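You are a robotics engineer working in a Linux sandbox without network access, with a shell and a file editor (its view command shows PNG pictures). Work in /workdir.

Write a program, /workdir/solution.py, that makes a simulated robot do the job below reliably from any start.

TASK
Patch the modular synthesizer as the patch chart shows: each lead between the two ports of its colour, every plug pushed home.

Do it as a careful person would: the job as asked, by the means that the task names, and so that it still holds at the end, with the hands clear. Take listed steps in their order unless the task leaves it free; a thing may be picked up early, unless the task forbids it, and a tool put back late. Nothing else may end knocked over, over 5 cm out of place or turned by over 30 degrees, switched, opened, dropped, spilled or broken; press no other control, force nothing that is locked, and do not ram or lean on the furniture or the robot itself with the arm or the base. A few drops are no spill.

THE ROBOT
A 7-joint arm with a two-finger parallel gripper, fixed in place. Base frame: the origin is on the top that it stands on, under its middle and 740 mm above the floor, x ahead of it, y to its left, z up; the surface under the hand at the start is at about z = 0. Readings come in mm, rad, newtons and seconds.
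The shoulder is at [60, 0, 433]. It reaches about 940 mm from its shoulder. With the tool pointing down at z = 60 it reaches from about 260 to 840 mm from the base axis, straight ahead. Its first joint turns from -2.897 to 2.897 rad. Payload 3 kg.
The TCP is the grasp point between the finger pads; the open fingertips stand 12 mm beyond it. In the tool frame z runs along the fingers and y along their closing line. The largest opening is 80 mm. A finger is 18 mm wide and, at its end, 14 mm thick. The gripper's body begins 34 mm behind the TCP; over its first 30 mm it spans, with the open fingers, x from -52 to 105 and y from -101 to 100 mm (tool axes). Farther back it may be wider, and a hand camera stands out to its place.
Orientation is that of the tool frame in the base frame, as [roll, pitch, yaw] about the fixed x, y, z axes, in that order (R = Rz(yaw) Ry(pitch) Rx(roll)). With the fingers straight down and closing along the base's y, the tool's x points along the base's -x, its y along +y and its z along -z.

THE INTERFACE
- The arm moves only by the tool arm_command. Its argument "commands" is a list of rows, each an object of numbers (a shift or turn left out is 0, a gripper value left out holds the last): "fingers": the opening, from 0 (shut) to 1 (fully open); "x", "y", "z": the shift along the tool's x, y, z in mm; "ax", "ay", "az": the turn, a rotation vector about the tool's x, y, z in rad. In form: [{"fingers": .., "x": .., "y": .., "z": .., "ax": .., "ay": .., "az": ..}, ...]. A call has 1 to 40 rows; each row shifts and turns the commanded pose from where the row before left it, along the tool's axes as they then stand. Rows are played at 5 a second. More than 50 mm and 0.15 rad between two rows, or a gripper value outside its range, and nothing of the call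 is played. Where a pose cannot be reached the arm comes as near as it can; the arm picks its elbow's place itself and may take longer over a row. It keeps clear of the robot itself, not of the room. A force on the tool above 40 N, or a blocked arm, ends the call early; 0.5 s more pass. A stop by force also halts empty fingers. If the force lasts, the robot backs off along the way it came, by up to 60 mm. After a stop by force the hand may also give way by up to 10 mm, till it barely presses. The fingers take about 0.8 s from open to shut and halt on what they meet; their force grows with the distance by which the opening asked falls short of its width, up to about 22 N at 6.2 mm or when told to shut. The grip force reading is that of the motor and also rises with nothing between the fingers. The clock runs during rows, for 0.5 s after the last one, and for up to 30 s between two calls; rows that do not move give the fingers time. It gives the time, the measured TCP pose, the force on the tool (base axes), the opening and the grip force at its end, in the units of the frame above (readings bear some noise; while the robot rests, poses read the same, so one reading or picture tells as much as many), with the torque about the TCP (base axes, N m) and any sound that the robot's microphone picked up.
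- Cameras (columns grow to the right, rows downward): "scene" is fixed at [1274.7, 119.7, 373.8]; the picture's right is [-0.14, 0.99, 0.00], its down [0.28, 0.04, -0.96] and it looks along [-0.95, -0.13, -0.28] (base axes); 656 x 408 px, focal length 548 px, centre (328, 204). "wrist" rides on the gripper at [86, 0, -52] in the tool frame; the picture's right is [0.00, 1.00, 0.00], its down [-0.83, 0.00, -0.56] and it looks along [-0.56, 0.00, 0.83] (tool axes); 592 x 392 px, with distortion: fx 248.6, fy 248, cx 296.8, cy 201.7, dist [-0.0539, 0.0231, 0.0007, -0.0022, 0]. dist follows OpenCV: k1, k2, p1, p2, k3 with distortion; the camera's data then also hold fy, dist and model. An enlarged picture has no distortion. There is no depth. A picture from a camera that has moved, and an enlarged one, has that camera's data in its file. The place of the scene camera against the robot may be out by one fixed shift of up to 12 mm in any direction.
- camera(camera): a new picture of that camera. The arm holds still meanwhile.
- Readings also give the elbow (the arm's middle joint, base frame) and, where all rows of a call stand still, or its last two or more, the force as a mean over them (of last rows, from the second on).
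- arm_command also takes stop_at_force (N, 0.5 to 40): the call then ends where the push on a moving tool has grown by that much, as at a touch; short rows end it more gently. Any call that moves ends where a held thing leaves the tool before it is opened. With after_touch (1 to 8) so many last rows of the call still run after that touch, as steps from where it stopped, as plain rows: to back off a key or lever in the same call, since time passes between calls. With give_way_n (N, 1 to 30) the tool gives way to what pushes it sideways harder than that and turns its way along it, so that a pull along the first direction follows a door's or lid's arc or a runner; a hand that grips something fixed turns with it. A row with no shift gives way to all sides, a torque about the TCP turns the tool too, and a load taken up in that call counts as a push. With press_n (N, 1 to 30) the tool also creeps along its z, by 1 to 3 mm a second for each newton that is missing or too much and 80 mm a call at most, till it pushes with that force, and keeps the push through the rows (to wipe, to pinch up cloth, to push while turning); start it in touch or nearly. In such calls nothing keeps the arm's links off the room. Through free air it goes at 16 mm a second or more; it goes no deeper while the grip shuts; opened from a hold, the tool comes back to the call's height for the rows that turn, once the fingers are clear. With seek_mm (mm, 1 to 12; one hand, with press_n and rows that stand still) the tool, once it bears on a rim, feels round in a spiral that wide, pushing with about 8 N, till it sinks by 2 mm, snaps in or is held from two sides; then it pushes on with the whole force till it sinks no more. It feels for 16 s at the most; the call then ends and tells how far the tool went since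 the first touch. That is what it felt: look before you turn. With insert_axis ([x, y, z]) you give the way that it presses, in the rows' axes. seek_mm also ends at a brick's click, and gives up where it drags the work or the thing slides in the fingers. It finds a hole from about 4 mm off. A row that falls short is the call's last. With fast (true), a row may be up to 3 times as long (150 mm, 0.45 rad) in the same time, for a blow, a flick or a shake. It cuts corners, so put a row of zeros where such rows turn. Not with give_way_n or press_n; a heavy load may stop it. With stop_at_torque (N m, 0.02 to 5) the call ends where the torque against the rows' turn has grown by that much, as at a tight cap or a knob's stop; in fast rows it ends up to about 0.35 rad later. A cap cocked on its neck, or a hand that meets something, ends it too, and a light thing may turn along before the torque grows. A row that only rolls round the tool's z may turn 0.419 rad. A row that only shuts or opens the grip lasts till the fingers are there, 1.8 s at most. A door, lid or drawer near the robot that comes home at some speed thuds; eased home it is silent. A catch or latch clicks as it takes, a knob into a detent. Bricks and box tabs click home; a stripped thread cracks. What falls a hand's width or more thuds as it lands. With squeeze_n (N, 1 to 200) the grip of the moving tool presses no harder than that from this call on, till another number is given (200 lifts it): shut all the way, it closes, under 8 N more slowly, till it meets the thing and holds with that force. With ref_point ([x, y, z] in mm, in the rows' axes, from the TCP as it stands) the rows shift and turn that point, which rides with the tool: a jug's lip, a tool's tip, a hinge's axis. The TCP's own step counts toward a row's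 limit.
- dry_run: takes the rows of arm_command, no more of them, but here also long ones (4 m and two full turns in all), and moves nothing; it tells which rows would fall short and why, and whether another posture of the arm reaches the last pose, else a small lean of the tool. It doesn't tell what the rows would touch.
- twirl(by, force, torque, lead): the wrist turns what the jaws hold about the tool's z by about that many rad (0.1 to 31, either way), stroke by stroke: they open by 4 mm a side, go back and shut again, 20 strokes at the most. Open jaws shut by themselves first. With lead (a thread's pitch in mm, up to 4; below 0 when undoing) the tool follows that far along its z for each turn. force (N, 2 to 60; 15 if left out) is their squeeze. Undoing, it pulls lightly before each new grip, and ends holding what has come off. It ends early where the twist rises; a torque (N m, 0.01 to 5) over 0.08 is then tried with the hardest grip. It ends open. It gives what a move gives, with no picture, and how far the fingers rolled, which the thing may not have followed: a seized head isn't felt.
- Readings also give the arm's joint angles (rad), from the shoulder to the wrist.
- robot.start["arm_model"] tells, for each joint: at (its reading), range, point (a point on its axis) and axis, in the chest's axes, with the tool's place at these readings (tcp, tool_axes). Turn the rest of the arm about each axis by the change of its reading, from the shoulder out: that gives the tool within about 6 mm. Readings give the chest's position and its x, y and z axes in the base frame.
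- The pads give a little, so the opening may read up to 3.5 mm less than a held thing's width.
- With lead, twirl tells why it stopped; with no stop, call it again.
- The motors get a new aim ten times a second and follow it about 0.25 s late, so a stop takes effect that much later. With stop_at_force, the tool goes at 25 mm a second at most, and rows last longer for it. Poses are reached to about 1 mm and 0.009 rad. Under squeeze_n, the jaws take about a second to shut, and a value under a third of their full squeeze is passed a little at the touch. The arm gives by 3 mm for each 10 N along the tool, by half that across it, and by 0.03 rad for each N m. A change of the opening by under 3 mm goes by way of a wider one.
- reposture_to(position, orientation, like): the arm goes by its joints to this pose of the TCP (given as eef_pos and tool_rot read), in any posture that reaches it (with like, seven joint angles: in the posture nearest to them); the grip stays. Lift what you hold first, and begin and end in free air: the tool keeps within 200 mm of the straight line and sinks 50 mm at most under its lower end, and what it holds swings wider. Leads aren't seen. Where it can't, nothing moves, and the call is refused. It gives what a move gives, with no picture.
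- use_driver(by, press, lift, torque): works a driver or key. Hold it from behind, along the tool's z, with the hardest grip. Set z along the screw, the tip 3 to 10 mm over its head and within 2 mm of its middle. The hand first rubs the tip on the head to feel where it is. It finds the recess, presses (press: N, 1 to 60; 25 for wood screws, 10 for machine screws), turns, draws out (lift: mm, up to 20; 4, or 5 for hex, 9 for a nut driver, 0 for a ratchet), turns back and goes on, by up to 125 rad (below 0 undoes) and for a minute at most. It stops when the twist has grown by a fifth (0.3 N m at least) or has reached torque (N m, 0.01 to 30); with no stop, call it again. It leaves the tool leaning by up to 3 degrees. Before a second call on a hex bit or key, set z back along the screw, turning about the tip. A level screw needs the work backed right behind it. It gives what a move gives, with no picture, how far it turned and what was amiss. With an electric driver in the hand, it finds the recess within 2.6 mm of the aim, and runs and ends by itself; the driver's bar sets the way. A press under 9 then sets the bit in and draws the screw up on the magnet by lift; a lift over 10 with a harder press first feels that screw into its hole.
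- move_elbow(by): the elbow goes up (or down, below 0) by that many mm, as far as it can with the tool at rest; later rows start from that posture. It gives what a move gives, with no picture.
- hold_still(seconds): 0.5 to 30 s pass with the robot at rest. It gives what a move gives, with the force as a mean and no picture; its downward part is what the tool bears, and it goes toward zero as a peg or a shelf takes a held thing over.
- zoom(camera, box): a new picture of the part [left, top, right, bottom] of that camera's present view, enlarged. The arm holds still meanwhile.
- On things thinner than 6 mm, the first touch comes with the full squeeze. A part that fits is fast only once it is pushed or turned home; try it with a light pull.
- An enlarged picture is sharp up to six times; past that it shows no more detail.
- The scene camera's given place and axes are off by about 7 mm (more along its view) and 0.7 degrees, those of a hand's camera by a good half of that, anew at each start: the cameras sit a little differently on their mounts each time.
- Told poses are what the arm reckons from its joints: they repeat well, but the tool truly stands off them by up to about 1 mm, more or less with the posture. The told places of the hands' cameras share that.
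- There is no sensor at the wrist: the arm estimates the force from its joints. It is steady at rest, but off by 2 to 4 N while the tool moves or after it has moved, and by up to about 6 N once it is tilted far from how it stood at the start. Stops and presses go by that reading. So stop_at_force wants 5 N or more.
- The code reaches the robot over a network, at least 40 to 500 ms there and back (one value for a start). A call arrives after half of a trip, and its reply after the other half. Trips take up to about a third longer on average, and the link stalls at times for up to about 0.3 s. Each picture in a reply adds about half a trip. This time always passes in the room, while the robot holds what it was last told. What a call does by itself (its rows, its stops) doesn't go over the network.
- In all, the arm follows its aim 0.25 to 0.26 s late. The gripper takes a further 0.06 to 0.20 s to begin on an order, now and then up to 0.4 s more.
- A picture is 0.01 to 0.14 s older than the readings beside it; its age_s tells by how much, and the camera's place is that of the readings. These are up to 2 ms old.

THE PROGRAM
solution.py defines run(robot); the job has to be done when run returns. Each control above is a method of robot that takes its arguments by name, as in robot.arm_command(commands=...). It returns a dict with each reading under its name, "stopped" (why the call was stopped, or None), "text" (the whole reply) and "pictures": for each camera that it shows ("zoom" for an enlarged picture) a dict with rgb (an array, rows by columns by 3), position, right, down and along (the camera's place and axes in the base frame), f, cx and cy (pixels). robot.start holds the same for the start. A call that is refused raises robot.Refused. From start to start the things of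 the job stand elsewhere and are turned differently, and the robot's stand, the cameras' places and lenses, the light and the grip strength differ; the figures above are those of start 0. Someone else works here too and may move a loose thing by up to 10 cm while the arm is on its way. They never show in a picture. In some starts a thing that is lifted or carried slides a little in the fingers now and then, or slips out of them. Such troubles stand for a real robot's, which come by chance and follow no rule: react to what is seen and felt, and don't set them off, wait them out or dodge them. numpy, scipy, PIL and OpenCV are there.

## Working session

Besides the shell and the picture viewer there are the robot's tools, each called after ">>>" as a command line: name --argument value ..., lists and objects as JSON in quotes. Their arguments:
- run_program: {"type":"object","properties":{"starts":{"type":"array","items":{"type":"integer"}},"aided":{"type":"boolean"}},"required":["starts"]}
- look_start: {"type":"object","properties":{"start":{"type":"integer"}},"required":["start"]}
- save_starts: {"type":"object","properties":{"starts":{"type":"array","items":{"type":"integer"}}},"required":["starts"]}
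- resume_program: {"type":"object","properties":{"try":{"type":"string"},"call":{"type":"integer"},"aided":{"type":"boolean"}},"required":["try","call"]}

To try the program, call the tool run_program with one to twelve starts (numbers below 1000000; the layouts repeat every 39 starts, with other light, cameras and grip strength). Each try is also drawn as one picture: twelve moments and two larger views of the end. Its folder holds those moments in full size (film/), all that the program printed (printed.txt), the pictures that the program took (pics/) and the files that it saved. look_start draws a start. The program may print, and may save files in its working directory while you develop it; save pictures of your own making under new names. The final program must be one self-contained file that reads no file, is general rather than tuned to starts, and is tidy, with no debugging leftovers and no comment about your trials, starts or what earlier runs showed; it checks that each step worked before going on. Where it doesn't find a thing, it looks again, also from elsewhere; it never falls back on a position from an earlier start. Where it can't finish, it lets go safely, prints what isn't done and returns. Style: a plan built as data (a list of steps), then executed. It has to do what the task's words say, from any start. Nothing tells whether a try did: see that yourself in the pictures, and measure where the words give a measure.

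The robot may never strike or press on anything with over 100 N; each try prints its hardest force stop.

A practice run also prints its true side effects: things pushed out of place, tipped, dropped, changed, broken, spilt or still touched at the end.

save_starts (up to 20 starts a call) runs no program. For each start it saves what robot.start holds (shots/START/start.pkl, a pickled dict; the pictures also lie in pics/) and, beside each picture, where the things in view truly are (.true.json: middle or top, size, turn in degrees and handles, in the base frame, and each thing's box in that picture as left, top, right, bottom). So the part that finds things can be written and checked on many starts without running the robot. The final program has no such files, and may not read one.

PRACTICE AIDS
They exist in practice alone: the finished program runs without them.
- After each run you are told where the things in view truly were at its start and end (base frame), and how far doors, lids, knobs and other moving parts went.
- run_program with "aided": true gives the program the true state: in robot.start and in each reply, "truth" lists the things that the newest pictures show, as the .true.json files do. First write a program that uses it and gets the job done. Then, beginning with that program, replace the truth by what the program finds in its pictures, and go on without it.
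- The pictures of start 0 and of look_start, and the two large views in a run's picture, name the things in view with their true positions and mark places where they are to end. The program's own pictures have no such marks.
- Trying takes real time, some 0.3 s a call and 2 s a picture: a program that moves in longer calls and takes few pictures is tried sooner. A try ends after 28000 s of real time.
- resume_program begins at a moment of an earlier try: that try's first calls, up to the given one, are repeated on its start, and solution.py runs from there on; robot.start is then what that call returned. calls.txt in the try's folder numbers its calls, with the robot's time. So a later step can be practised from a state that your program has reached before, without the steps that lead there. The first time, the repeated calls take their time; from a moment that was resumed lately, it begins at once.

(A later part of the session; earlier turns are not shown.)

```bash
cd /workdir; cat src/b_panel.py src/c_plugs.py
```

```text
# ---------------------------------------------------------------- panel and chart

def disc_match(image, radius, margin, step, ring=False):
    """For each pixel, how much it looks like the middle of a dark disc."""
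    half = int(round((radius + margin) / step))
    r = np.hypot(*np.mgrid[-half:half + 1, -half:half + 1]) * step
    template = np.clip((r - radius) / step + 0.5, 0, 1) + (0.5 * ((r > 2) & (r < 2.8)) if ring else 0)
    grey = image.astype(np.float32).mean(2)
    match = cv2.matchTemplate(grey, cv2.GaussianBlur(template.astype(np.float32), (0, 0), 1), cv2.TM_CCOEFF_NORMED)
    contrast = cv2.GaussianBlur(grey, (0, 0), half) - cv2.GaussianBlur(grey, (0, 0), half / 3)
    return np.where(contrast > 2, np.pad(np.nan_to_num(match), half), 0).astype(np.float32)


def match_panel(view):
    """Score and frame of the best match of the panel's pattern of jacks and knobs."""
    step, reach = 2.0, 100
    xs = np.arange(-1000, 1000, step)
    flat = view.flatten(Pose(UP * PANEL_HEIGHT, np.eye(3)), xs, xs)
    jacks = cv2.dilate(np.maximum(disc_match(flat, 6.5, 4, step), 0), np.ones((3, 3)))
    knobs = cv2.dilate(np.maximum(disc_match(flat, KNOB_RADIUS + 1, 5, step), 0), np.ones((7, 7)))
    rows, columns = np.nonzero(cv2.blur((jacks > 0.6).astype(np.float32), (81, 81)) > 0.015)
    inside = (np.minimum(rows, columns) >= reach) & (np.maximum(rows, columns) < len(xs) - reach)
    rows, columns = rows[inside], columns[inside]
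    parts = [(jacks, jack_spot(port)) for port in PORTS] + [(knobs, spot) for spot in knob_spots()]
    best = (0.0, None)
    for yaw in np.radians(np.arange(0, 360, 2)) if len(rows) else []:
        axes, score = turn(UP * yaw), 0
        for response, spot in parts:
            dx, dy, _ = np.round(axes @ spot / step).astype(int)
            score = score + response[rows + dy, columns + dx] / len(parts)
        k = np.argmax(score)
        if score[k] > best[0]:
            best = (score[k], Pose(np.array([xs[columns[k]], xs[rows[k]], PANEL_HEIGHT]), axes))
    return best


def sight_jacks(view, panel, reach):
    """The pixel of each empty jack that shows within `reach` of where it is expected."""
    step, sightings = 0.5, {}
    span = np.arange(-reach - 9, reach + 9.1, step)
    for port in PORTS:
        plane = panel.shifted(panel.axes @ jack_spot(port))
        if not view.shows(view.project(plane.at)[0]):
            continue
        match = disc_match(view.flatten(plane, span, span), 6.5, 2, step, ring=True)
        row, column = np.unravel_index(np.argmax(match), match.shape)
        if match[row, column] > 0.78 and max(abs(span[row]), abs(span[column])) < reach:
            weight = np.maximum(match[row - 2:row + 3, column - 2:column + 3] - match[row, column] + 0.08, 0)
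            x = weight.sum(0) @ span[column - 2:column + 3] / weight.sum()
            y = weight.sum(1) @ span[row - 2:row + 3] / weight.sum()
            sightings[port] = view.project(plane.place([x, y, 0]))[0]
    return sightings


def align_columns(views, panel):
    """The pattern also matches fairly well one column off; take the shift at which most jacks show."""
    shifts = [panel.shifted(panel.axes[:, 0] * COLUMN_PITCH * columns) for columns in (0, -1, 1)]
    return max(shifts, key=lambda shifted: sum(len(sight_jacks(view, shifted, 14)) for view in views))


def adjust_panel(views, panel, correction, reach):
    """Fit the panel's frame and the camera's mount error to the jacks in all the views."""
    sightings = [(view, sight_jacks(view, panel, reach)) for view in views]
    sightings = [(view, seen) for view, seen in sightings if len(seen) >= 3]
    if len(sightings) < 3:
        raise Setback("too few jacks show")

    def misfit(x):
        frame = Pose(x[6:9], turn(UP * x[9]))
        errors = []
        for view, seen in sightings:
            view.correct(x[:6])
            pixels = view.project(frame.place([jack_spot(port) for port in seen]))[0]
            errors.append((pixels - list(seen.values())).ravel() / 0.3)
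        return np.concatenate(errors + [x[:3] / 4, x[3:6] / 0.01])

    start = np.r_[correction, panel.at, azimuth(panel.axes[:, 0])]
    fit = least_squares(misfit, start, loss="soft_l1", x_scale=[1] * 3 + [0.005] * 3 + [1] * 3 + [0.005])
    trace("adjust", [len(s) for _, s in sightings], fit.x[:3], fit.x[3:6] * 1000, fit.x[6:], np.median(np.abs(fit.fun)))  #DEV
    if np.median(np.abs(fit.fun)) > 2:
        raise Setback("the views of the panel disagree")
    for view in views:
        view.correct(fit.x[:6])
    return Pose(fit.x[6:9], turn(UP * fit.x[9])), fit.x[:6]


def panel_print(views, panel, margin=0):
    """The panel's print at 1 mm a pixel, with a margin round it: local contrast where no lead hides it."""
    xs, ys = (np.arange(CASE_LOW[k] + 8 - margin, CASE_HIGH[k] - 7 + margin) for k in (0, 1))
    total, count = np.zeros((2, len(ys), len(xs)), np.float32)
    for view in views:
        flat = view.flatten(panel, xs, ys).astype(np.float32)
        plain = cv2.erode(((np.ptp(flat, axis=2) < 0.3 * flat.max(2) + 10) & (flat.max(2) > 0)).astype(np.float32), np.ones((3, 3)))
        grey = np.log(flat.mean(2) + 30) * plain
        surround = cv2.GaussianBlur(grey, (0, 0), 5) / (cv2.GaussianBlur(plain, (0, 0), 5) + 1e-3)
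        total, count = total + (grey - surround) * plain, count + plain
    return total / np.maximum(count, 2)


def follow_panel(views, panel, known_print):
    """The panel's frame where its print shows now, which may be some way from where it was."""
    wide, best = cv2.GaussianBlur(panel_print(views, panel, 130), (0, 0), 1.2), (0.0, None)
    known_print = cv2.GaussianBlur(known_print, (0, 0), 1.2)
    corner = CASE_LOW[:2] + 8
    for yaw in np.radians(np.arange(-36, 36.1, 1.5)):
        axes = turn(UP * yaw)[:2, :2]
        warp = np.column_stack([axes, (axes - np.eye(2)) @ (corner - 130)])
        match = cv2.matchTemplate(cv2.warpAffine(wide, warp, wide.shape[::-1], flags=cv2.WARP_INVERSE_MAP | cv2.INTER_LINEAR),
                                  known_print, cv2.TM_CCORR_NORMED)
        _, score, _, spot = cv2.minMaxLoc(match)
        if score > best[0]:
            best = (score, np.column_stack([axes, warp @ [*spot, 1]]).astype(np.float32))
    trace("follow", best[0])  #DEV
    if best[0] < 0.4:
        raise Setback("the synthesizer doesn't show where it stood")
    warp = best[1]
    with contextlib.suppress(cv2.error):
        warp = cv2.findTransformECC(known_print, wide, warp.copy(), cv2.MOTION_EUCLIDEAN)[1]
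    return panel @ Pose(np.r_[warp @ [*-corner, 1] + corner - 130, 0], turn(UP * np.arctan2(warp[1, 0], warp[0, 0])))


def white_gains(views, panel):
    """The colour cast, from the grey of the panel."""
    pixels = np.vstack([view.flatten(panel, np.arange(-150, 150, 5), np.arange(-30, 50, 5)).reshape(-1, 3)
                        for view in views]).astype(float)
    pixels = pixels[(pixels.min(1) > 70) & (pixels.max(1) < 245)]
    return np.median(pixels / pixels.mean(1, keepdims=True), 0)


def colour_field(rgb, colour, gains, highlight_area):
    """Each pixel's distance from the edge of that colour's patches, positive inside them."""
    hue, saturation, value = cv2.split(cv2.cvtColor((rgb / gains / 255).astype(np.float32), cv2.COLOR_RGB2HSV))
    low, high, least = COLOURS[colour]
    glare = np.clip((rgb[..., 0] - 235.0) / 15, 0, 1)  # where red is clipped, warm colours look paler and yellower
    mask = ((hue - 5 * glare - low) % 360 < high - low) & (saturation + 0.12 * glare > least) & (saturation * value > 0.065)
    mask = cv2.medianBlur(cv2.morphologyEx(mask.astype(np.uint8), cv2.MORPH_CLOSE, np.ones((3, 3))), 3)
    _, labels, stats, _ = cv2.connectedComponentsWithStats(1 - mask, connectivity=4)
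    mask[stats[labels, cv2.CC_STAT_AREA] < highlight_area] = 1
    inside, outside = (np.minimum(cv2.distanceTransform(m, cv2.DIST_L2, cv2.DIST_MASK_PRECISE), 500)
                       for m in (mask, 1 - mask))
    return np.where(mask, inside - 0.5, 0.5 - outside)


def peaks(field, least, spacing):
    """Columns and rows of the field's local maxima, highest first."""
    rows, columns = np.nonzero((field >= least) & (field == cv2.dilate(field, np.ones((3, 3)))))
    found = []
    for k in np.argsort(-field[rows, columns])[:3000]:
        if all(np.hypot(columns[k] - x, rows[k] - y) > spacing for x, y in found):
            found.append((columns[k], rows[k]))
            if len(found) == 80:
                break
    return np.array(found, int).reshape(-1, 2)


def find_chart(views, panel):
    """The frame of the card behind the synthesizer: x along it, y up it, z out of its face."""
    sift, points = cv2.SIFT_create(contrastThreshold=0.02), []
    features = [sift.detectAndCompute(cv2.cvtColor(view.rgb, cv2.COLOR_RGB2GRAY), None) for view in views]
    for i, j in itertools.combinations(range(len(views)), 2):
        pairs = [m for m, n in cv2.BFMatcher().knnMatch(features[i][1], features[j][1], k=2)
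                 if m.distance < 0.8 * n.distance]
        if not pairs:
            continue
        a = views[i].rays([features[i][0][m.queryIdx].pt for m in pairs])
        b = views[j].rays([features[j][0][m.trainIdx].pt for m in pairs])
        base, normal = views[j].pose.at - views[i].pose.at, np.cross(a, b)
        size = np.maximum(np.linalg.norm(normal, axis=1), 1e-6)
        reach = (np.cross(base, b) * normal).sum(1) / size ** 2
        meet = (np.abs(normal @ base) / size < 3) & (reach > 100) & (reach < 800)
        points += list(views[i].pose.at + a[meet] * reach[meet, None])
    points = np.array([p for p in points if 20 < p[2] < 400 and panel.local(p)[1] > CASE_HIGH[1] + 10])
    if len(points) < 20:
        raise Setback("no chart shows behind the synthesizer")
    best, random = np.zeros(len(points), bool), np.random.default_rng(0)
    for _ in range(400):
        p, q, r = points[random.choice(len(points), 3, replace=False)]
        normal = np.cross(q - p, r - p)
        on_plane = np.abs((points - p) @ normal) < 3 * np.linalg.norm(normal)
        best = on_plane if on_plane.sum() > best.sum() else best
    if best.sum() < 15:
        raise Setback("the chart's face wasn't found")
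    middle = points[best].mean(0)
    normal = np.linalg.svd(points[best] - middle, full_matrices=False)[2][2]
    normal *= np.sign(normal @ (views[0].pose.at - middle))
    trace("chart", len(points), best.sum(), panel.local(middle), normal @ panel.axes)  #DEV
    return Pose(middle, axes_from(normal, np.cross(UP, normal)))


def read_chart(view, chart, gains):
    """The two ports of each colour, and the card's frame moved to the middle of the drawing's row of knobs."""
    xs, ys = np.arange(-320, 320), np.arange(-200, 220)
    flat = view.flatten(chart, xs, ys)
    dark = disc_match(flat, 10.5, 5, 1)
    knobs = peaks(np.where(np.ptp(flat, axis=2) < 45, dark, 0).astype(np.float32), 0.7, 20)
    lines = [knobs[np.abs(knobs[:, 1] - y) < 8] for y in knobs[:, 1]]
    lines = [line[np.argsort(line[:, 0])] for line in lines if len(line) == COLUMNS]
    lines = [line for line in lines if np.ptp(np.diff(line[:, 0])) < 8]
    if not lines:
        raise Setback("the chart's row of knobs doesn't show")
    knob_x, knob_y = lines[0][:, 0], int(lines[0][:, 1].mean())
    hue, saturation, _ = cv2.split(cv2.cvtColor((cv2.blur(flat, (5, 5)) / gains / 255).astype(np.float32), cv2.COLOR_RGB2HSV))
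    # The two rows of ports are the first heights below the knobs at which every column is coloured.
    coloured = cv2.erode(saturation, np.ones((7, 7)))[:knob_y, knob_x].min(1)
    rows = sorted(y for _, y in peaks(coloured[:, None], max(0.17, 0.6 * coloured.max()), 20))[-2:]
    middles = np.array([(low + high) / 2 for low, high, _ in COLOURS.values()])
    patch = {colour: () for colour in COLOURS}
    for port in PORTS if len(rows) == 2 else []:
        misses = np.abs(wrapped(np.radians(hue[rows[port.row], knob_x[port.column]] - middles)))
        patch[list(COLOURS)[np.argmin(misses)]] += (port,)
    trace("read", knob_y - np.array(rows), coloured[rows], hue[rows][:, knob_x].round())  #DEV
    if any(len(ports) != 2 for ports in patch.values()):
        raise Setback("the chart couldn't be read")
    return patch, chart.shifted(chart.axes @ [xs[0] + knob_x.mean(), ys[knob_y], 0])


# ---------------------------------------------------------------- plugs

class Silhouette:
    """One colour's patches in one view."""

    def __init__(self, view, colour, gains):
        self.view = view
        doubled = cv2.resize(view.rgb, None, fx=2, fy=2, interpolation=cv2.INTER_CUBIC)
        field = colour_field(doubled, colour, gains, (view.focal[0] / 10) ** 2)
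        self.field = cv2.GaussianBlur(field, (0, 0), 0.8) / 2

    def inset(self, points):
        """How far inside the patches the points appear, in mm at their own distance."""
        pixels, depth = self.view.project(points)
        spots = np.moveaxis(pixels[..., ::-1] * 2 + 0.5, -1, 0)
        return map_coordinates(self.field, spots, order=1, mode="nearest") * depth / self.view.focal[0]

    def seen_inset(self, points):
        """The same, but not a number where the view doesn't show the points."""
        return np.where(self.view.shows(self.view.project(points)[0]), self.inset(points), np.nan)

    def sight_lines(self, spots, step):
        """For each of these places in the field, a row of points along its ray."""
        return self.view.pose.at + self.view.rays((spots - 0.5) / 2)[:, None] * np.arange(60, 500, step)[:, None]


def find_cable(silhouettes, wanted):
    """Points on the lead: where the middle of a thin patch in one view falls on such patches in the others."""
    found = [np.zeros((0, 3))]
    for silhouette in silhouettes:
        field = silhouette.field
        spots = np.argwhere((field > 0.2) & (field < 12) & (field > cv2.dilate(field, np.ones((3, 3))) - 0.2))
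        if len(spots):
            spots = spots[np.unique(spots // 10, axis=0, return_index=True)[1]]
            points = silhouette.sight_lines(spots[::1 + len(spots) // 400, ::-1], 2)
            insets = np.array([other.seen_inset(points) for other in silhouettes])
            hits, misses = ((insets > -0.3) & (insets < 7)).sum(0), (insets < -1).sum(0)
            score = (hits - misses + np.nansum(np.clip(insets, -1, 2), 0) / 100) * (wanted(points) & (hits >= 3 + misses))
            found.append(points[np.arange(len(points)), score.argmax(1)][score.max(1) > 0])
    points = np.vstack(found)
    points = points[np.unique(points // 6, axis=0, return_index=True)[1]]
    return points[(distances(points, points) < 12).sum(1) > 2] if len(points) else points


def outline(plug, eye):
    """Points on the plug's outline as seen from `eye`, and which of them aren't hidden by the barrel."""
    sight = eye - middle_of(plug)
    facing = unit(sight) @ plug.axis
    across = sight - plug.axis * (sight @ plug.axis)
    near = unit(across)
    side = np.cross(plug.axis, near)
    back = np.r_[np.linspace(1.5, BARREL_LENGTH - 2, 8), BARREL_LENGTH + np.array([3, 5.5, 8])]
    radius = np.where(back < BARREL_LENGTH, BARREL_RADIUS, np.interp(back, [BARREL_LENGTH, BODY_LENGTH], RELIEF_RADII))
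    lean = np.minimum(radius / np.linalg.norm(across), 0.9)
    middles = plug.front - np.outer(back, plug.axis) + np.outer(radius * lean, near)
    widths = np.outer(radius * np.sqrt(1 - lean ** 2), side)
    bulge = -np.sign((eye - plug.front) @ plug.axis)
    rim = [plug.front + BARREL_RADIUS * (bulge * np.cos(a) * near + np.sin(a) * side)
           for a in (-0.9, -0.7, -0.5, 0.5, 0.7, 0.9)]
    clear = (back < BARREL_LENGTH) | ((back - BARREL_LENGTH) * np.sqrt(1 - facing ** 2) > 4.5 * abs(facing) + 1)
    return np.vstack([middles + widths, middles - widths, rim]), np.r_[clear, clear, [True] * len(rim)]


def nudged(plug, x):
    """The plug shifted by x[:3] and turned about its middle by x[3:6]."""
    axis = turn(x[3:6]) @ plug.axis
    return Plug(middle_of(plug) + x[:3] + axis * BARREL_LENGTH / 2, axis)


def fit_plug(silhouettes, plug):
    """Fit the plug's outline to the views. Also gives the share of the outline that matches in each."""
    def errors(guess):
        result = []
        for silhouette in silhouettes:
            points, clear = outline(guess, silhouette.view.pose.at)
            result.append(np.where(clear, silhouette.seen_inset(points), np.nan))
        return np.array(result)

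    def misfit(x):
        return np.r_[np.nan_to_num(errors(nudged(plug, x)) - x[6]).ravel(), x[:3] / 30, x[3:6] / 2, x[6] * 3]

    x = np.zeros(7)
    for scale in (1.5, 0.4):
        x = least_squares(misfit, x + 1e-3, loss="cauchy", f_scale=scale, x_scale=[1] * 3 + [0.07] * 3 + [1],
                          max_nfev=25).x
    error = np.abs(errors(nudged(plug, x)) - x[6])
    return nudged(plug, x), (error < 0.9).sum(1) / np.maximum(np.isfinite(error).sum(1), 15)


def sphere_directions(count):
    k = np.arange(count) + 0.5
    z = 1 - 2 * k / count
    return np.column_stack([np.sqrt(1 - z * z) * np.cos(2.39996 * k), np.sqrt(1 - z * z) * np.sin(2.39996 * k), z])


def thickness_at(points, silhouettes):
    """How many views show each point, and its least and greatest inset; of several views, one may mislead."""
    insets = np.sort([silhouette.seen_inset(points) for silhouette in silhouettes], axis=0)
    count = np.isfinite(insets).sum(0)
    greatest = np.take_along_axis(insets, np.maximum(count - 2, 0)[None], 0)[0]
    return count, np.where(count > 3, insets[1], insets[0]), greatest


def profile_misfit(fronts, axes, silhouettes):
    """How far the thickness along each of these plugs is from a plug's, with nothing ahead and the cable behind."""
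    backs = np.array([-6, -3, 0, 3, 7, 13, 19, 23, 30, 35, 42])
    profile = np.array([-3, -3, 0, 2.7, 4.7, 4.7, 4.7, 4.7, 3, 2.4, 1.7])
    count, least, _ = thickness_at(fronts[..., None, :] - axes[..., None, :] * backs[:, None], silhouettes)
    return np.where(count > 1, np.abs(np.clip(least, -3, 4.7) - profile), 2.5).sum(-1)


def plug_at(seed, silhouettes, wanted):
    """The plug that fits best round this point, if any fits well."""
    axes = sphere_directions(600)
    fronts = seed + axes[:, None] * np.arange(4, 24, 3)[:, None]
    misfits, fits = profile_misfit(fronts, axes[:, None], silhouettes), []
    while len(fits) < 4 and misfits.min() < 20:
        a, s = np.unravel_index(np.argmin(misfits), misfits.shape)
        plug, shares = fit_plug(silhouettes, Plug(fronts[a, s], axes[a]))
        misfit = profile_misfit(*plug, silhouettes)
        trace("  cand", seed, plug.front, plug.axis, shares, misfits[a, s], misfit)  #DEV
        sound = np.sort(shares)[-3:].mean() > 0.7 and misfit < 18 and wanted(plug.front - np.outer([-8, 0, BARREL_LENGTH], plug.axis)).all()
        fits.append(((shares.mean() - misfit / 40) * sound, plug))
        misfits[axes @ axes[a] > 0.88] = np.inf
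    score, plug = max(fits, key=lambda fit: fit[0], default=(0, None))
    return plug if score > 0 else None


def find_plugs(silhouettes, wanted):
    """The plugs that the views agree on, among the places for which `wanted` holds."""
    seeds = []
    for silhouette in silhouettes:
        spots = peaks(silhouette.field, 1.8, 10)
        if len(spots):
            points = silhouette.sight_lines(spots, 1.5)
            count, least, greatest = thickness_at(points, silhouettes)
            thick = np.where(wanted(points) & (count > 2) & (greatest < BARREL_RADIUS + 2.5), least, -9)
            seeds += [(t.max(), p[np.argmax(t)]) for t, p in zip(thick, points) if t.max() > 3]
    plugs, tried = [], []
    for _, seed in sorted(seeds, key=lambda item: -item[0]):
        middles = [middle_of(plug) for plug in plugs]
        if len(tried) < 25 and distances(tried, seed).min(initial=99) > 9 and distances(middles, seed).min(initial=99) > 18:
            tried.append(seed)
            plug = plug_at(seed, silhouettes, wanted)
            if plug and distances(middles, middle_of(plug)).min(initial=99) > 9:
                plugs.append(plug)
    return plugs


def rise_in(silhouettes, jack):
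    """How far above home a plug stands in the jack: infinite if there is none, and None if the views don't tell."""
    insets = np.array([silhouette.seen_inset(jack + UP * np.array([[15], [20], [24]])).max() for silhouette in silhouettes])
    if (insets < 0).sum() >= 3 and not (insets > 2.5).sum() >= 2:
        return np.inf
    showing = [silhouette for silhouette, inset in zip(silhouettes, insets) if inset > 2.5]
    if len(showing) < 2:
        return None
    plug, shares = max((fit_plug(showing, Plug(jack + UP * rise, -UP)) for rise in (0, 6)), key=lambda fit: fit[1].sum())
    trace("  rise", plug.front - jack, plug.axis, shares)  #DEV
    upright = np.linalg.norm((middle_of(plug) - jack)[:2]) < 3.5 and plug.axis[2] < -0.95
    rise = (plug.front - jack)[2]
    # A cable across the plug's foot makes it look raised; one view of the foot settles that.
    foot = np.nanmax([silhouette.seen_inset(jack + unit((silhouette.view.pose.at - jack) * [1, 1, 0]) * 4.6 + UP * [[2.5]])[0]
                      for silhouette in silhouettes] + [-1])
    return rise if upright and np.sort(shares)[-2] > 0.65 and (rise < 2.5 or foot < 0) else None


def plug_edges(facing):
    """Edge points (along the axis from the front, to the eye's side, across), their outward directions and weights."""
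    hidden = BARREL_RADIUS * abs(facing) / np.sqrt(1 - facing ** 2)
    sides = [(along, BARREL_RADIUS, 0.6) for along in np.linspace(-1.5, 2 - BARREL_LENGTH, 8)]
    sides += [(along, TIP_RADIUS, 0.6) for along in (2, 5, 8, 11) if facing > 0 or along > hidden + 1]
    sides += [(-BARREL_LENGTH - back, np.interp(back, [0, BODY_LENGTH - BARREL_LENGTH], RELIEF_RADII), 0.6)
              for back in (2, 5, 8) if facing < 0 or back > hidden + 1]
    edges = [([along, 0, side * radius], [0, 0, side], weight) for along, radius, weight in sides for side in (-1, 1)]
    for along, a in itertools.product((0, -BARREL_LENGTH), np.linspace(-1.05, 1.05, 7)):
        rim = np.array([0, np.cos(a), np.sin(a)])
        edges.append((rim * BARREL_RADIUS + [along, 0, 0], [np.sqrt(1 - facing ** 2), *(-facing * rim[1:])], 1))
    if facing > 0 or TIP_LENGTH > hidden + 3:
        edges.append(([TIP_LENGTH, 0, 0], [1, 0, 0], 2))
    return [np.array(column, float) for column in zip(*edges)]


def fit_held(view, hand, held):
    """The plug between the fingers, in the tool frame, from the picture's edges."""
    sight = unit(hand.local(view.pose.at) - middle_of(held))
    near = unit((sight - held.axis * (sight @ held.axis)) * [1, 0, 1])
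    axes = np.column_stack([held.axis, near, [0, 1, 0]])
    points, normals, weights = plug_edges(sight @ held.axis)
    pivot = np.array([-GRIP_SPOT, 0, 0])
    # A shift towards the camera barely shows, so it has to be well borne out.
    leeway = np.array([4, 1.2, 1.2, 0.1] if held.axis[0] > 0 else [0.6, 3, 1.2, 0.1])
    logs = np.log(view.rgb.astype(np.float32) + 12)

    def moved(points, x):
        """For each row of x: slid by its first three numbers, and turned between the pads by the last."""
        (along, aside, across), cos, sin = (points - pivot).T, np.cos(x[:, 3:]), np.sin(x[:, 3:])
        turned = np.stack([along * cos - aside * sin, along * sin + aside * cos, across + 0 * cos], -1)
        return held.front + (turned + pivot + x[:, None, :3]) @ axes.T

    def scores(x, image, width):
        pixels = [view.project(hand.place(moved(points + normals * side * width, x)))[0].astype(np.float32) for side in (-1, 1)]
        inner, outer = (cv2.remap(image, p[..., 0], p[..., 1], cv2.INTER_LINEAR, borderMode=cv2.BORDER_REPLICATE) for p in pixels)
        contrast = np.linalg.norm(inner - outer, axis=-1)
        return (contrast / (contrast + 0.35)) @ weights / weights.sum() - 0.02 * np.hypot(np.linalg.norm(x / leeway, axis=1), 0.3)

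    best = np.zeros(4)
    for spans, counts, blur, width in (((9, 6, 1.2, 0.4), (23, 15, 5, 15), 2.0, 0.55), ((1.2, 1.2, 0.4, 0.08), (9, 9, 5, 9), 1.2, 0.3),
                                       ((0.4, 0.5, 0.12, 0.03), (9, 9, 5, 9), 1.0, 0.2)):
        grid = best + np.array(list(itertools.product(*(np.linspace(-s, s, n) for s, n in zip(spans, counts)))))
        score = scores(grid, cv2.GaussianBlur(logs, (0, 0), blur), width)
        best = grid[np.argmax(score)]
    trace("held", best[:3], np.degrees(best[3]), score.max())  #DEV
    global _edges; _edges = view.project(hand.place(moved(points, best[None])))[0][0]  #DEV
    trust = 1 - 0.65 * np.exp(-((best[1] + best[3] * (GRIP_SPOT + TIP_LENGTH)) / 4) ** 2)  # small ones are mostly noise
    front, ahead = moved(np.array([[0.0, 0, 0], [1, 0, 0]]), best[None] * [1, trust, 0, trust])[0]
    return Plug(front, ahead - front)
```

```bash
cd /workdir; cat src/d_arm.py
```

```text
# ---------------------------------------------------------------- the arm

def hand_axes(heading, tilt):
    """The camera's side of the hand faces `heading`; `tilt` swings the fingers from straight down to that side."""
    return axes_from(level(heading) * np.sin(tilt) - UP * np.cos(tilt), level(heading) * np.cos(tilt) + UP * np.sin(tilt))


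def heading_of(hand):
    return azimuth(hand.axes[:, 1]) + np.pi / 2


def tilt_of(hand):
    return np.arctan2(hand.axes[:, 2] @ level(heading_of(hand)), -hand.axes[2, 2])


def hub_for(hand, swing=0.0, tilted=False):
    """A pose above this one and above everything on the table, where the arm is at ease."""
    axes = hand_axes(heading_of(hand) + swing, np.clip(tilt_of(hand), -0.85, 0.85) if tilted else 0)
    wrist = (hand.at - axes[:, 2] * WRIST_LENGTH) * [1, 1, 0]
    outwards = np.clip(np.linalg.norm(wrist), 400, 660) - np.linalg.norm(wrist)
    return Pose(hand.at + unit(wrist) * outwards, axes).at_height(HUB_HEIGHT)


def hubs_for(hand):
    """Hubs with their costs; the others are for when the wrist can't reach the first."""
    return [(abs(swing) / 2 + tilted / 4, hub_for(hand, swing, tilted)) for swing in (0, -0.8, 0.8) for tilted in (False, True)]


def poses_along(path, step):
    """Even steps from the path's first pose through the others, the first left out."""
    poses = []
    for start, goal in zip(path, path[1:]):
        swing = turn_of(goal.axes @ start.axes.T)
        count = np.ceil(max(np.linalg.norm(goal.at - start.at) / step, np.linalg.norm(swing) / min(0.14, step / 180), 1))
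        poses += [between(start, goal, share) for share in np.arange(1, count + 1) / count]
    return poses


def excess(amount, scale):
    """A cost that is 0 up to an amount of 0 and 1 at `scale`."""
    return (np.maximum(amount, 0) / scale) ** 2


class Linkage:
    """The arm's joints. It works on many postures at once, one in each row."""

    # Balls round the links: a blend of upper arm, elbow, wrist and flange, shifts along the elbow's and the wrist's axis, a radius.
    BALLS = np.array([[1, 0, 0, 0, 0, 0, 70], [0, 1, 0, 0, -55, 0, 80], [0, 1, 0, 0, 55, 0, 80], [0, 0.7, 0.3, 0, 0, 0, 65],
                      [0, 0.45, 0.55, 0, 0, 45, 65], [0, 0.2, 0.8, 0, 0, 75, 50], [0, 0, 1, 0, 0, 75, 58], [0, 0, 1, 0, 0, 0, 58],
                      [0, 0, 0.5, 0.5, 0, 0, 60]])

    def __init__(self, start):
        model = {name: np.array(value) for name, value in start["arm_model"].items()}
        self.zero, self.limits, self.axes = model["at"], model["range"], model["axis"]
        self.limits[3, 0] = STRAIGHT_ELBOW
        self.points = model["point"] + start["chest position"]
        self.tool = Pose(model["tcp"] + start["chest position"], model["tool_axes"].T)
        self.skews = np.cross(np.eye(3), (self.axes / np.linalg.norm(self.axes, axis=1, keepdims=True))[:, None])

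    def forward(self, joints):
        """The tool's place and axes, and each joint's point and axis."""
        angles = (joints - self.zero)[..., None, None]
        turns = np.eye(3) + np.sin(angles) * self.skews + (1 - np.cos(angles)) * (self.skews @ self.skews)
        axes, shift = np.tile(np.eye(3), (len(joints), 1, 1)), np.zeros((len(joints), 3))
        points, directions = [], []
        for k in range(7):
            points.append(axes @ self.points[k] + shift)
            directions.append(axes @ self.axes[k])
            axes = axes @ turns[:, k]
            shift = points[-1] - axes @ self.points[k]
        return axes @ self.tool.at + shift, axes @ self.tool.axes, np.stack(points, 1), np.stack(directions, 1)

    def towards(self, joints, goal, most=np.inf):
        """The least change of the joints towards the goal, and how far off they were."""
        at, axes, points, directions = self.forward(joints)
        jacobian = np.concatenate([np.cross(directions, at[:, None] - points) / 300, directions], -1)
        swing = goal.axes @ axes.transpose(0, 2, 1)
        miss = np.column_stack([(goal.at - at) / 300, (swing - swing.transpose(0, 2, 1))[:, [2, 0, 1], [1, 2, 0]] / 2])
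        size = np.linalg.norm(miss, axis=1)
        miss = miss * np.minimum(1, most / (size + 1e-9))[:, None]
        weights = np.linalg.solve(jacobian.transpose(0, 2, 1) @ jacobian + 1e-4 * np.eye(6), miss[..., None])
        return joints + (jacobian @ weights)[..., 0], size

    def postures(self, goal):
        """Postures that reach the goal, with the elbow in various places."""
        joints = np.array([[azimuth(goal.at) + swing, lean, -swing, 2.1, 0, 1, wrist] for swing, lean, wrist in
                           itertools.product(np.linspace(-1.5, 1.5, 9), (-0.5, 0.2, 0.9), (-3, -0.8, 1.4))])
        for _ in range(25):
            joints, miss = self.towards(joints, goal, most=0.3)
        joints = wrapped(joints, self.limits.mean(1) - np.pi)
        aligned = (self.forward(joints)[1] * goal.axes).sum((1, 2)) > 2.9
        distinct = []
        for posture in joints[aligned & (miss < 0.003) & (self.margins(joints) > 0.1)]:
            if all(np.abs(posture - other).max() > 0.22 for other in distinct):
                distinct.append(posture)
        return np.reshape(distinct, (-1, 7))

    def margins(self, joints):
        return np.minimum(joints - self.limits[:, 0], self.limits[:, 1] - joints).min(-1)

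    def follow(self, joints, path):
        """The joints at each step of the path, as the arm would move them."""
        track = [joints]
        for pose in poses_along(path, 35):
            track.append(self.towards(track[-1], pose)[0])
        return np.array(track)

    def strain(self, track, room, from_here=False):
        """For each posture: about 0 where the track is easy, more near limits and obstacles, infinite past them.

        A track that begins where the arm stands may be as tight as it is there.
        """
        _, _, points, directions = self.forward(track.reshape(-1, 7))
        balls, radii = self.BALLS[:, :4] @ points[:, [2, 3, 5, 6]] + self.BALLS[:, 4:6] @ directions[:, [3, 5]], self.BALLS[:, 6]
        gaps = room.gaps(balls) - radii
        for side in (-75, 75):  # the shoulder's housing
            housing = self.points[0] + side * directions[:, None, 1]
            gaps[:, 5:] = np.minimum(gaps[:, 5:], np.linalg.norm(balls[:, 5:] - housing, axis=-1) - radii[5:] - 80)
        gaps, margins = gaps.min(1).reshape(track.shape[:2]), self.margins(track)
        gap, margin, jump = gaps.min(0), margins.min(0), np.abs(np.diff(track, axis=0)).max((0, 2))
        elbow = points[:, 3, 2].reshape(track.shape[:2]).min(0)
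        cost = excess(50 - gap, 25) + excess(0.35 - margin, 0.15) + excess(jump - 0.3, 0.15) + excess(700 - elbow, 200)
        clear = (gap > 5) | from_here & (gap > gaps[0] - 2)
        within = (margin > 0.06) | from_here & (margin > margins[0] - 0.01)
        return np.where(clear & within & (jump < 0.7), cost, np.inf)


class Arm:
    """Moves, fingers and the wrist camera."""

    def __init__(self, robot):
        self.robot, self.state = robot, robot.start
        self.linkage = Linkage(robot.start)
        self.mount = self.pose.inverse() @ View(robot.start["pictures"]["wrist"]).told
        self.correction = np.zeros(6)

    @property
    def pose(self):
        return Pose(np.array(self.state["eef_pos"], float), Rotation.from_euler("xyz", self.state["tool_rot"]).as_matrix())

    @property
    def joints(self):
        return np.array([self.state["joint angles"]], float)

    @property
    def opening(self):
        return self.state["gripper_width"]

    def command(self, rows, **options):
        self.state = self.robot.arm_command(commands=rows, **options)
        return self.state["stopped"]

    def steer(self, goals, step, opening=None, **options):
        """Send the rows that lead through the goals; tells why they were stopped, if they were."""
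        poses = [self.pose] + poses_along([self.pose, *goals], step)
        expected = self.linkage.follow(self.joints, [self.pose, *goals])[-1, 0]  #DEV
        moves = [a.inverse() @ b for a, b in zip(poses, poses[1:])]
        rows = [dict(zip(("x", "y", "z", "ax", "ay", "az"), map(float, np.r_[move.at, turn_of(move.axes)]))) for move in moves]
        if opening is not None:
            rows[0]["fingers"] = opening / 80
        for first in range(0, len(rows), 40):
            if self.command(rows[first:first + 40], **options):
                trace("STOP", self.state["stopped"][:90], self.pose.at, "left", goals[-1].at - self.pose.at, self.state["ft_force"])  #DEV
                return self.state["stopped"]
        trace("  move", goals[-1].at.round(), len(rows), "miss %.1f" % self.miss(goals[-1]), "F %.0f" % np.linalg.norm(self.state["ft_force"]), self.joints[0], "dq %.2f" % np.abs(expected - self.joints[0]).max())  #DEV
        return None

    def miss(self, goal):
        offset = self.pose.inverse() @ goal
        return max(np.linalg.norm(offset.at), np.linalg.norm(turn_of(offset.axes)) * 100)

    def move(self, *goals, step=45, opening=None):
        stopped = self.steer(goals, step, opening)
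        if not stopped and 3 < self.miss(goals[-1]) < 15:
            stopped = self.steer(goals[-1:], 10)
        if stopped or self.miss(goals[-1]) > 8:
            raise Setback(f"a move was stopped ({stopped})" if stopped else "a pose is out of reach")

    def feel(self, *goals, force, step=20):
        """Go slowly through the goals; tells whether nothing held the hand back by that force."""
        return not self.steer(goals, step, stop_at_force=force)

    def strain(self, path, room):
        """The strain of going through these poses from where the arm stands."""
        return self.linkage.strain(self.linkage.follow(self.joints, [self.pose, *path]), room, from_here=True)[0]

    def back_along(self, path):
        """Go back to the path's first pose from wherever on it the hand is."""
        nearest = np.argmin([np.linalg.norm(pose.at - self.pose.at) for pose in path])
        self.move(*path[nearest::-1], step=20)

    def reposture(self, pose, like):
        """Go to the pose by the joints; tells whether the robot found a way."""
        try:
            self.state = self.robot.reposture_to(position=pose.at.tolist(), like=like.tolist(),
                                                 orientation=Rotation.from_matrix(pose.axes).as_euler("xyz").tolist())
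        except self.robot.Refused as why:  #DEV
            trace("  refused", self.joints[0], like, str(why)[:200])  #DEV
            return False  #DEV
        except self.robot.Refused:
            return False
        trace("  reposture", like, self.joints[0] - like, self.state["stopped"], self.pose.at - pose.at)  #DEV
        if self.state["stopped"]:
            raise Setback(f"a move was stopped ({self.state['stopped']})")
        return True

    def prepare(self, first, rest, room):
        """Go to the hub that a path begins with, in the posture that makes the path easiest; tells whether there is one.

        The path comes in two parts: up to its hardest pose, and the rest.
        """
        linkage, hub, path = self.linkage, first[0], first + rest
        postures = linkage.follow(linkage.postures(first[-1]), first[::-1])[-1]
        track = self.joints + np.linspace(0, 1, 31)[:, None, None] * (postures - self.joints)
        places = linkage.forward(track.reshape(-1, 7))[0].reshape(31, -1, 3)
        stray = np.linalg.norm(places - np.linspace(self.pose.at, hub.at, 31)[:, None], axis=-1).max(0)
        change = linkage.strain(track, room, from_here=True) / 2 + 0.7 + (stray / 120) ** 2
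        costs, straight = linkage.strain(linkage.follow(postures, path), room) + change, self.strain(path, room)
        trace("  prepare", straight, costs.min(initial=np.inf), stray[np.argmin(costs)] if len(costs) else 0)  #DEV
        if any(self.reposture(hub, postures[k]) for k in np.argsort(costs)[:5] if costs[k] < straight):
            return True
        if np.isfinite(straight):
            self.move(hub)
        return np.isfinite(straight)

    def fingers(self, opening):
        self.command([{"fingers": opening / 80}])

    def lean_down(self, *depths):
        """Shift the arm's aim down by each depth in turn."""
        self.command([dict(zip("xyz", map(float, -self.pose.axes[2] * depth))) for depth in depths])

    def press_down(self, force, seek):
        """Creep straight down, feel that far round for a hole and push into it; tells whether it sank, and whether it snapped."""
        stopped = self.command([{}] * 3, press_n=force, seek_mm=seek, insert_axis=[float(v) for v in -self.pose.axes[2]])
        trace("press", force, seek, self.state["stopped"], [l for l in self.state["text"].split("\n") if "heard" in l or "touch" in l], self.opening, self.state["ft_force"])  #DEV
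        snapped = "snap" in self.state["text"]
        if not stopped:  # the arm still pushes
            self.lean_down(-max(self.state["ft_force"][2], 0) / 4)
        return snapped or "sank" in (stopped or ""), snapped

    def looking(self, eye, heading, pitch=0.0):
        """The hand pose that puts the camera at `eye`, looking down or by `pitch` towards the heading."""
        along = self.mount.axes[:, 2]
        axes = hand_axes(heading, pitch - np.arctan2(along[0], along[2]))
        return Pose(np.asarray(eye, float) - axes @ self.mount.at, axes)

    def look(self):
        return View(self.robot.camera(camera="wrist")["pictures"]["wrist"], self.correction)

    def look_between_fingers(self, spot):
        """An enlarged view of a tool-frame spot, and the hand's pose when it was taken."""
        lens = View(self.robot.start["pictures"]["wrist"])
        lens.pose = self.mount
        size = np.array(lens.rgb.shape[1::-1], float)
        half = size / 6.5
        middle = np.clip(lens.project(spot)[0], half, size - half)
        reply = self.robot.zoom(camera="wrist", box=[float(v) for v in np.r_[middle - half, middle + half]])
        view = View(reply["pictures"]["zoom"], self.correction)
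        return view, view.told @ self.mount.inverse()
```

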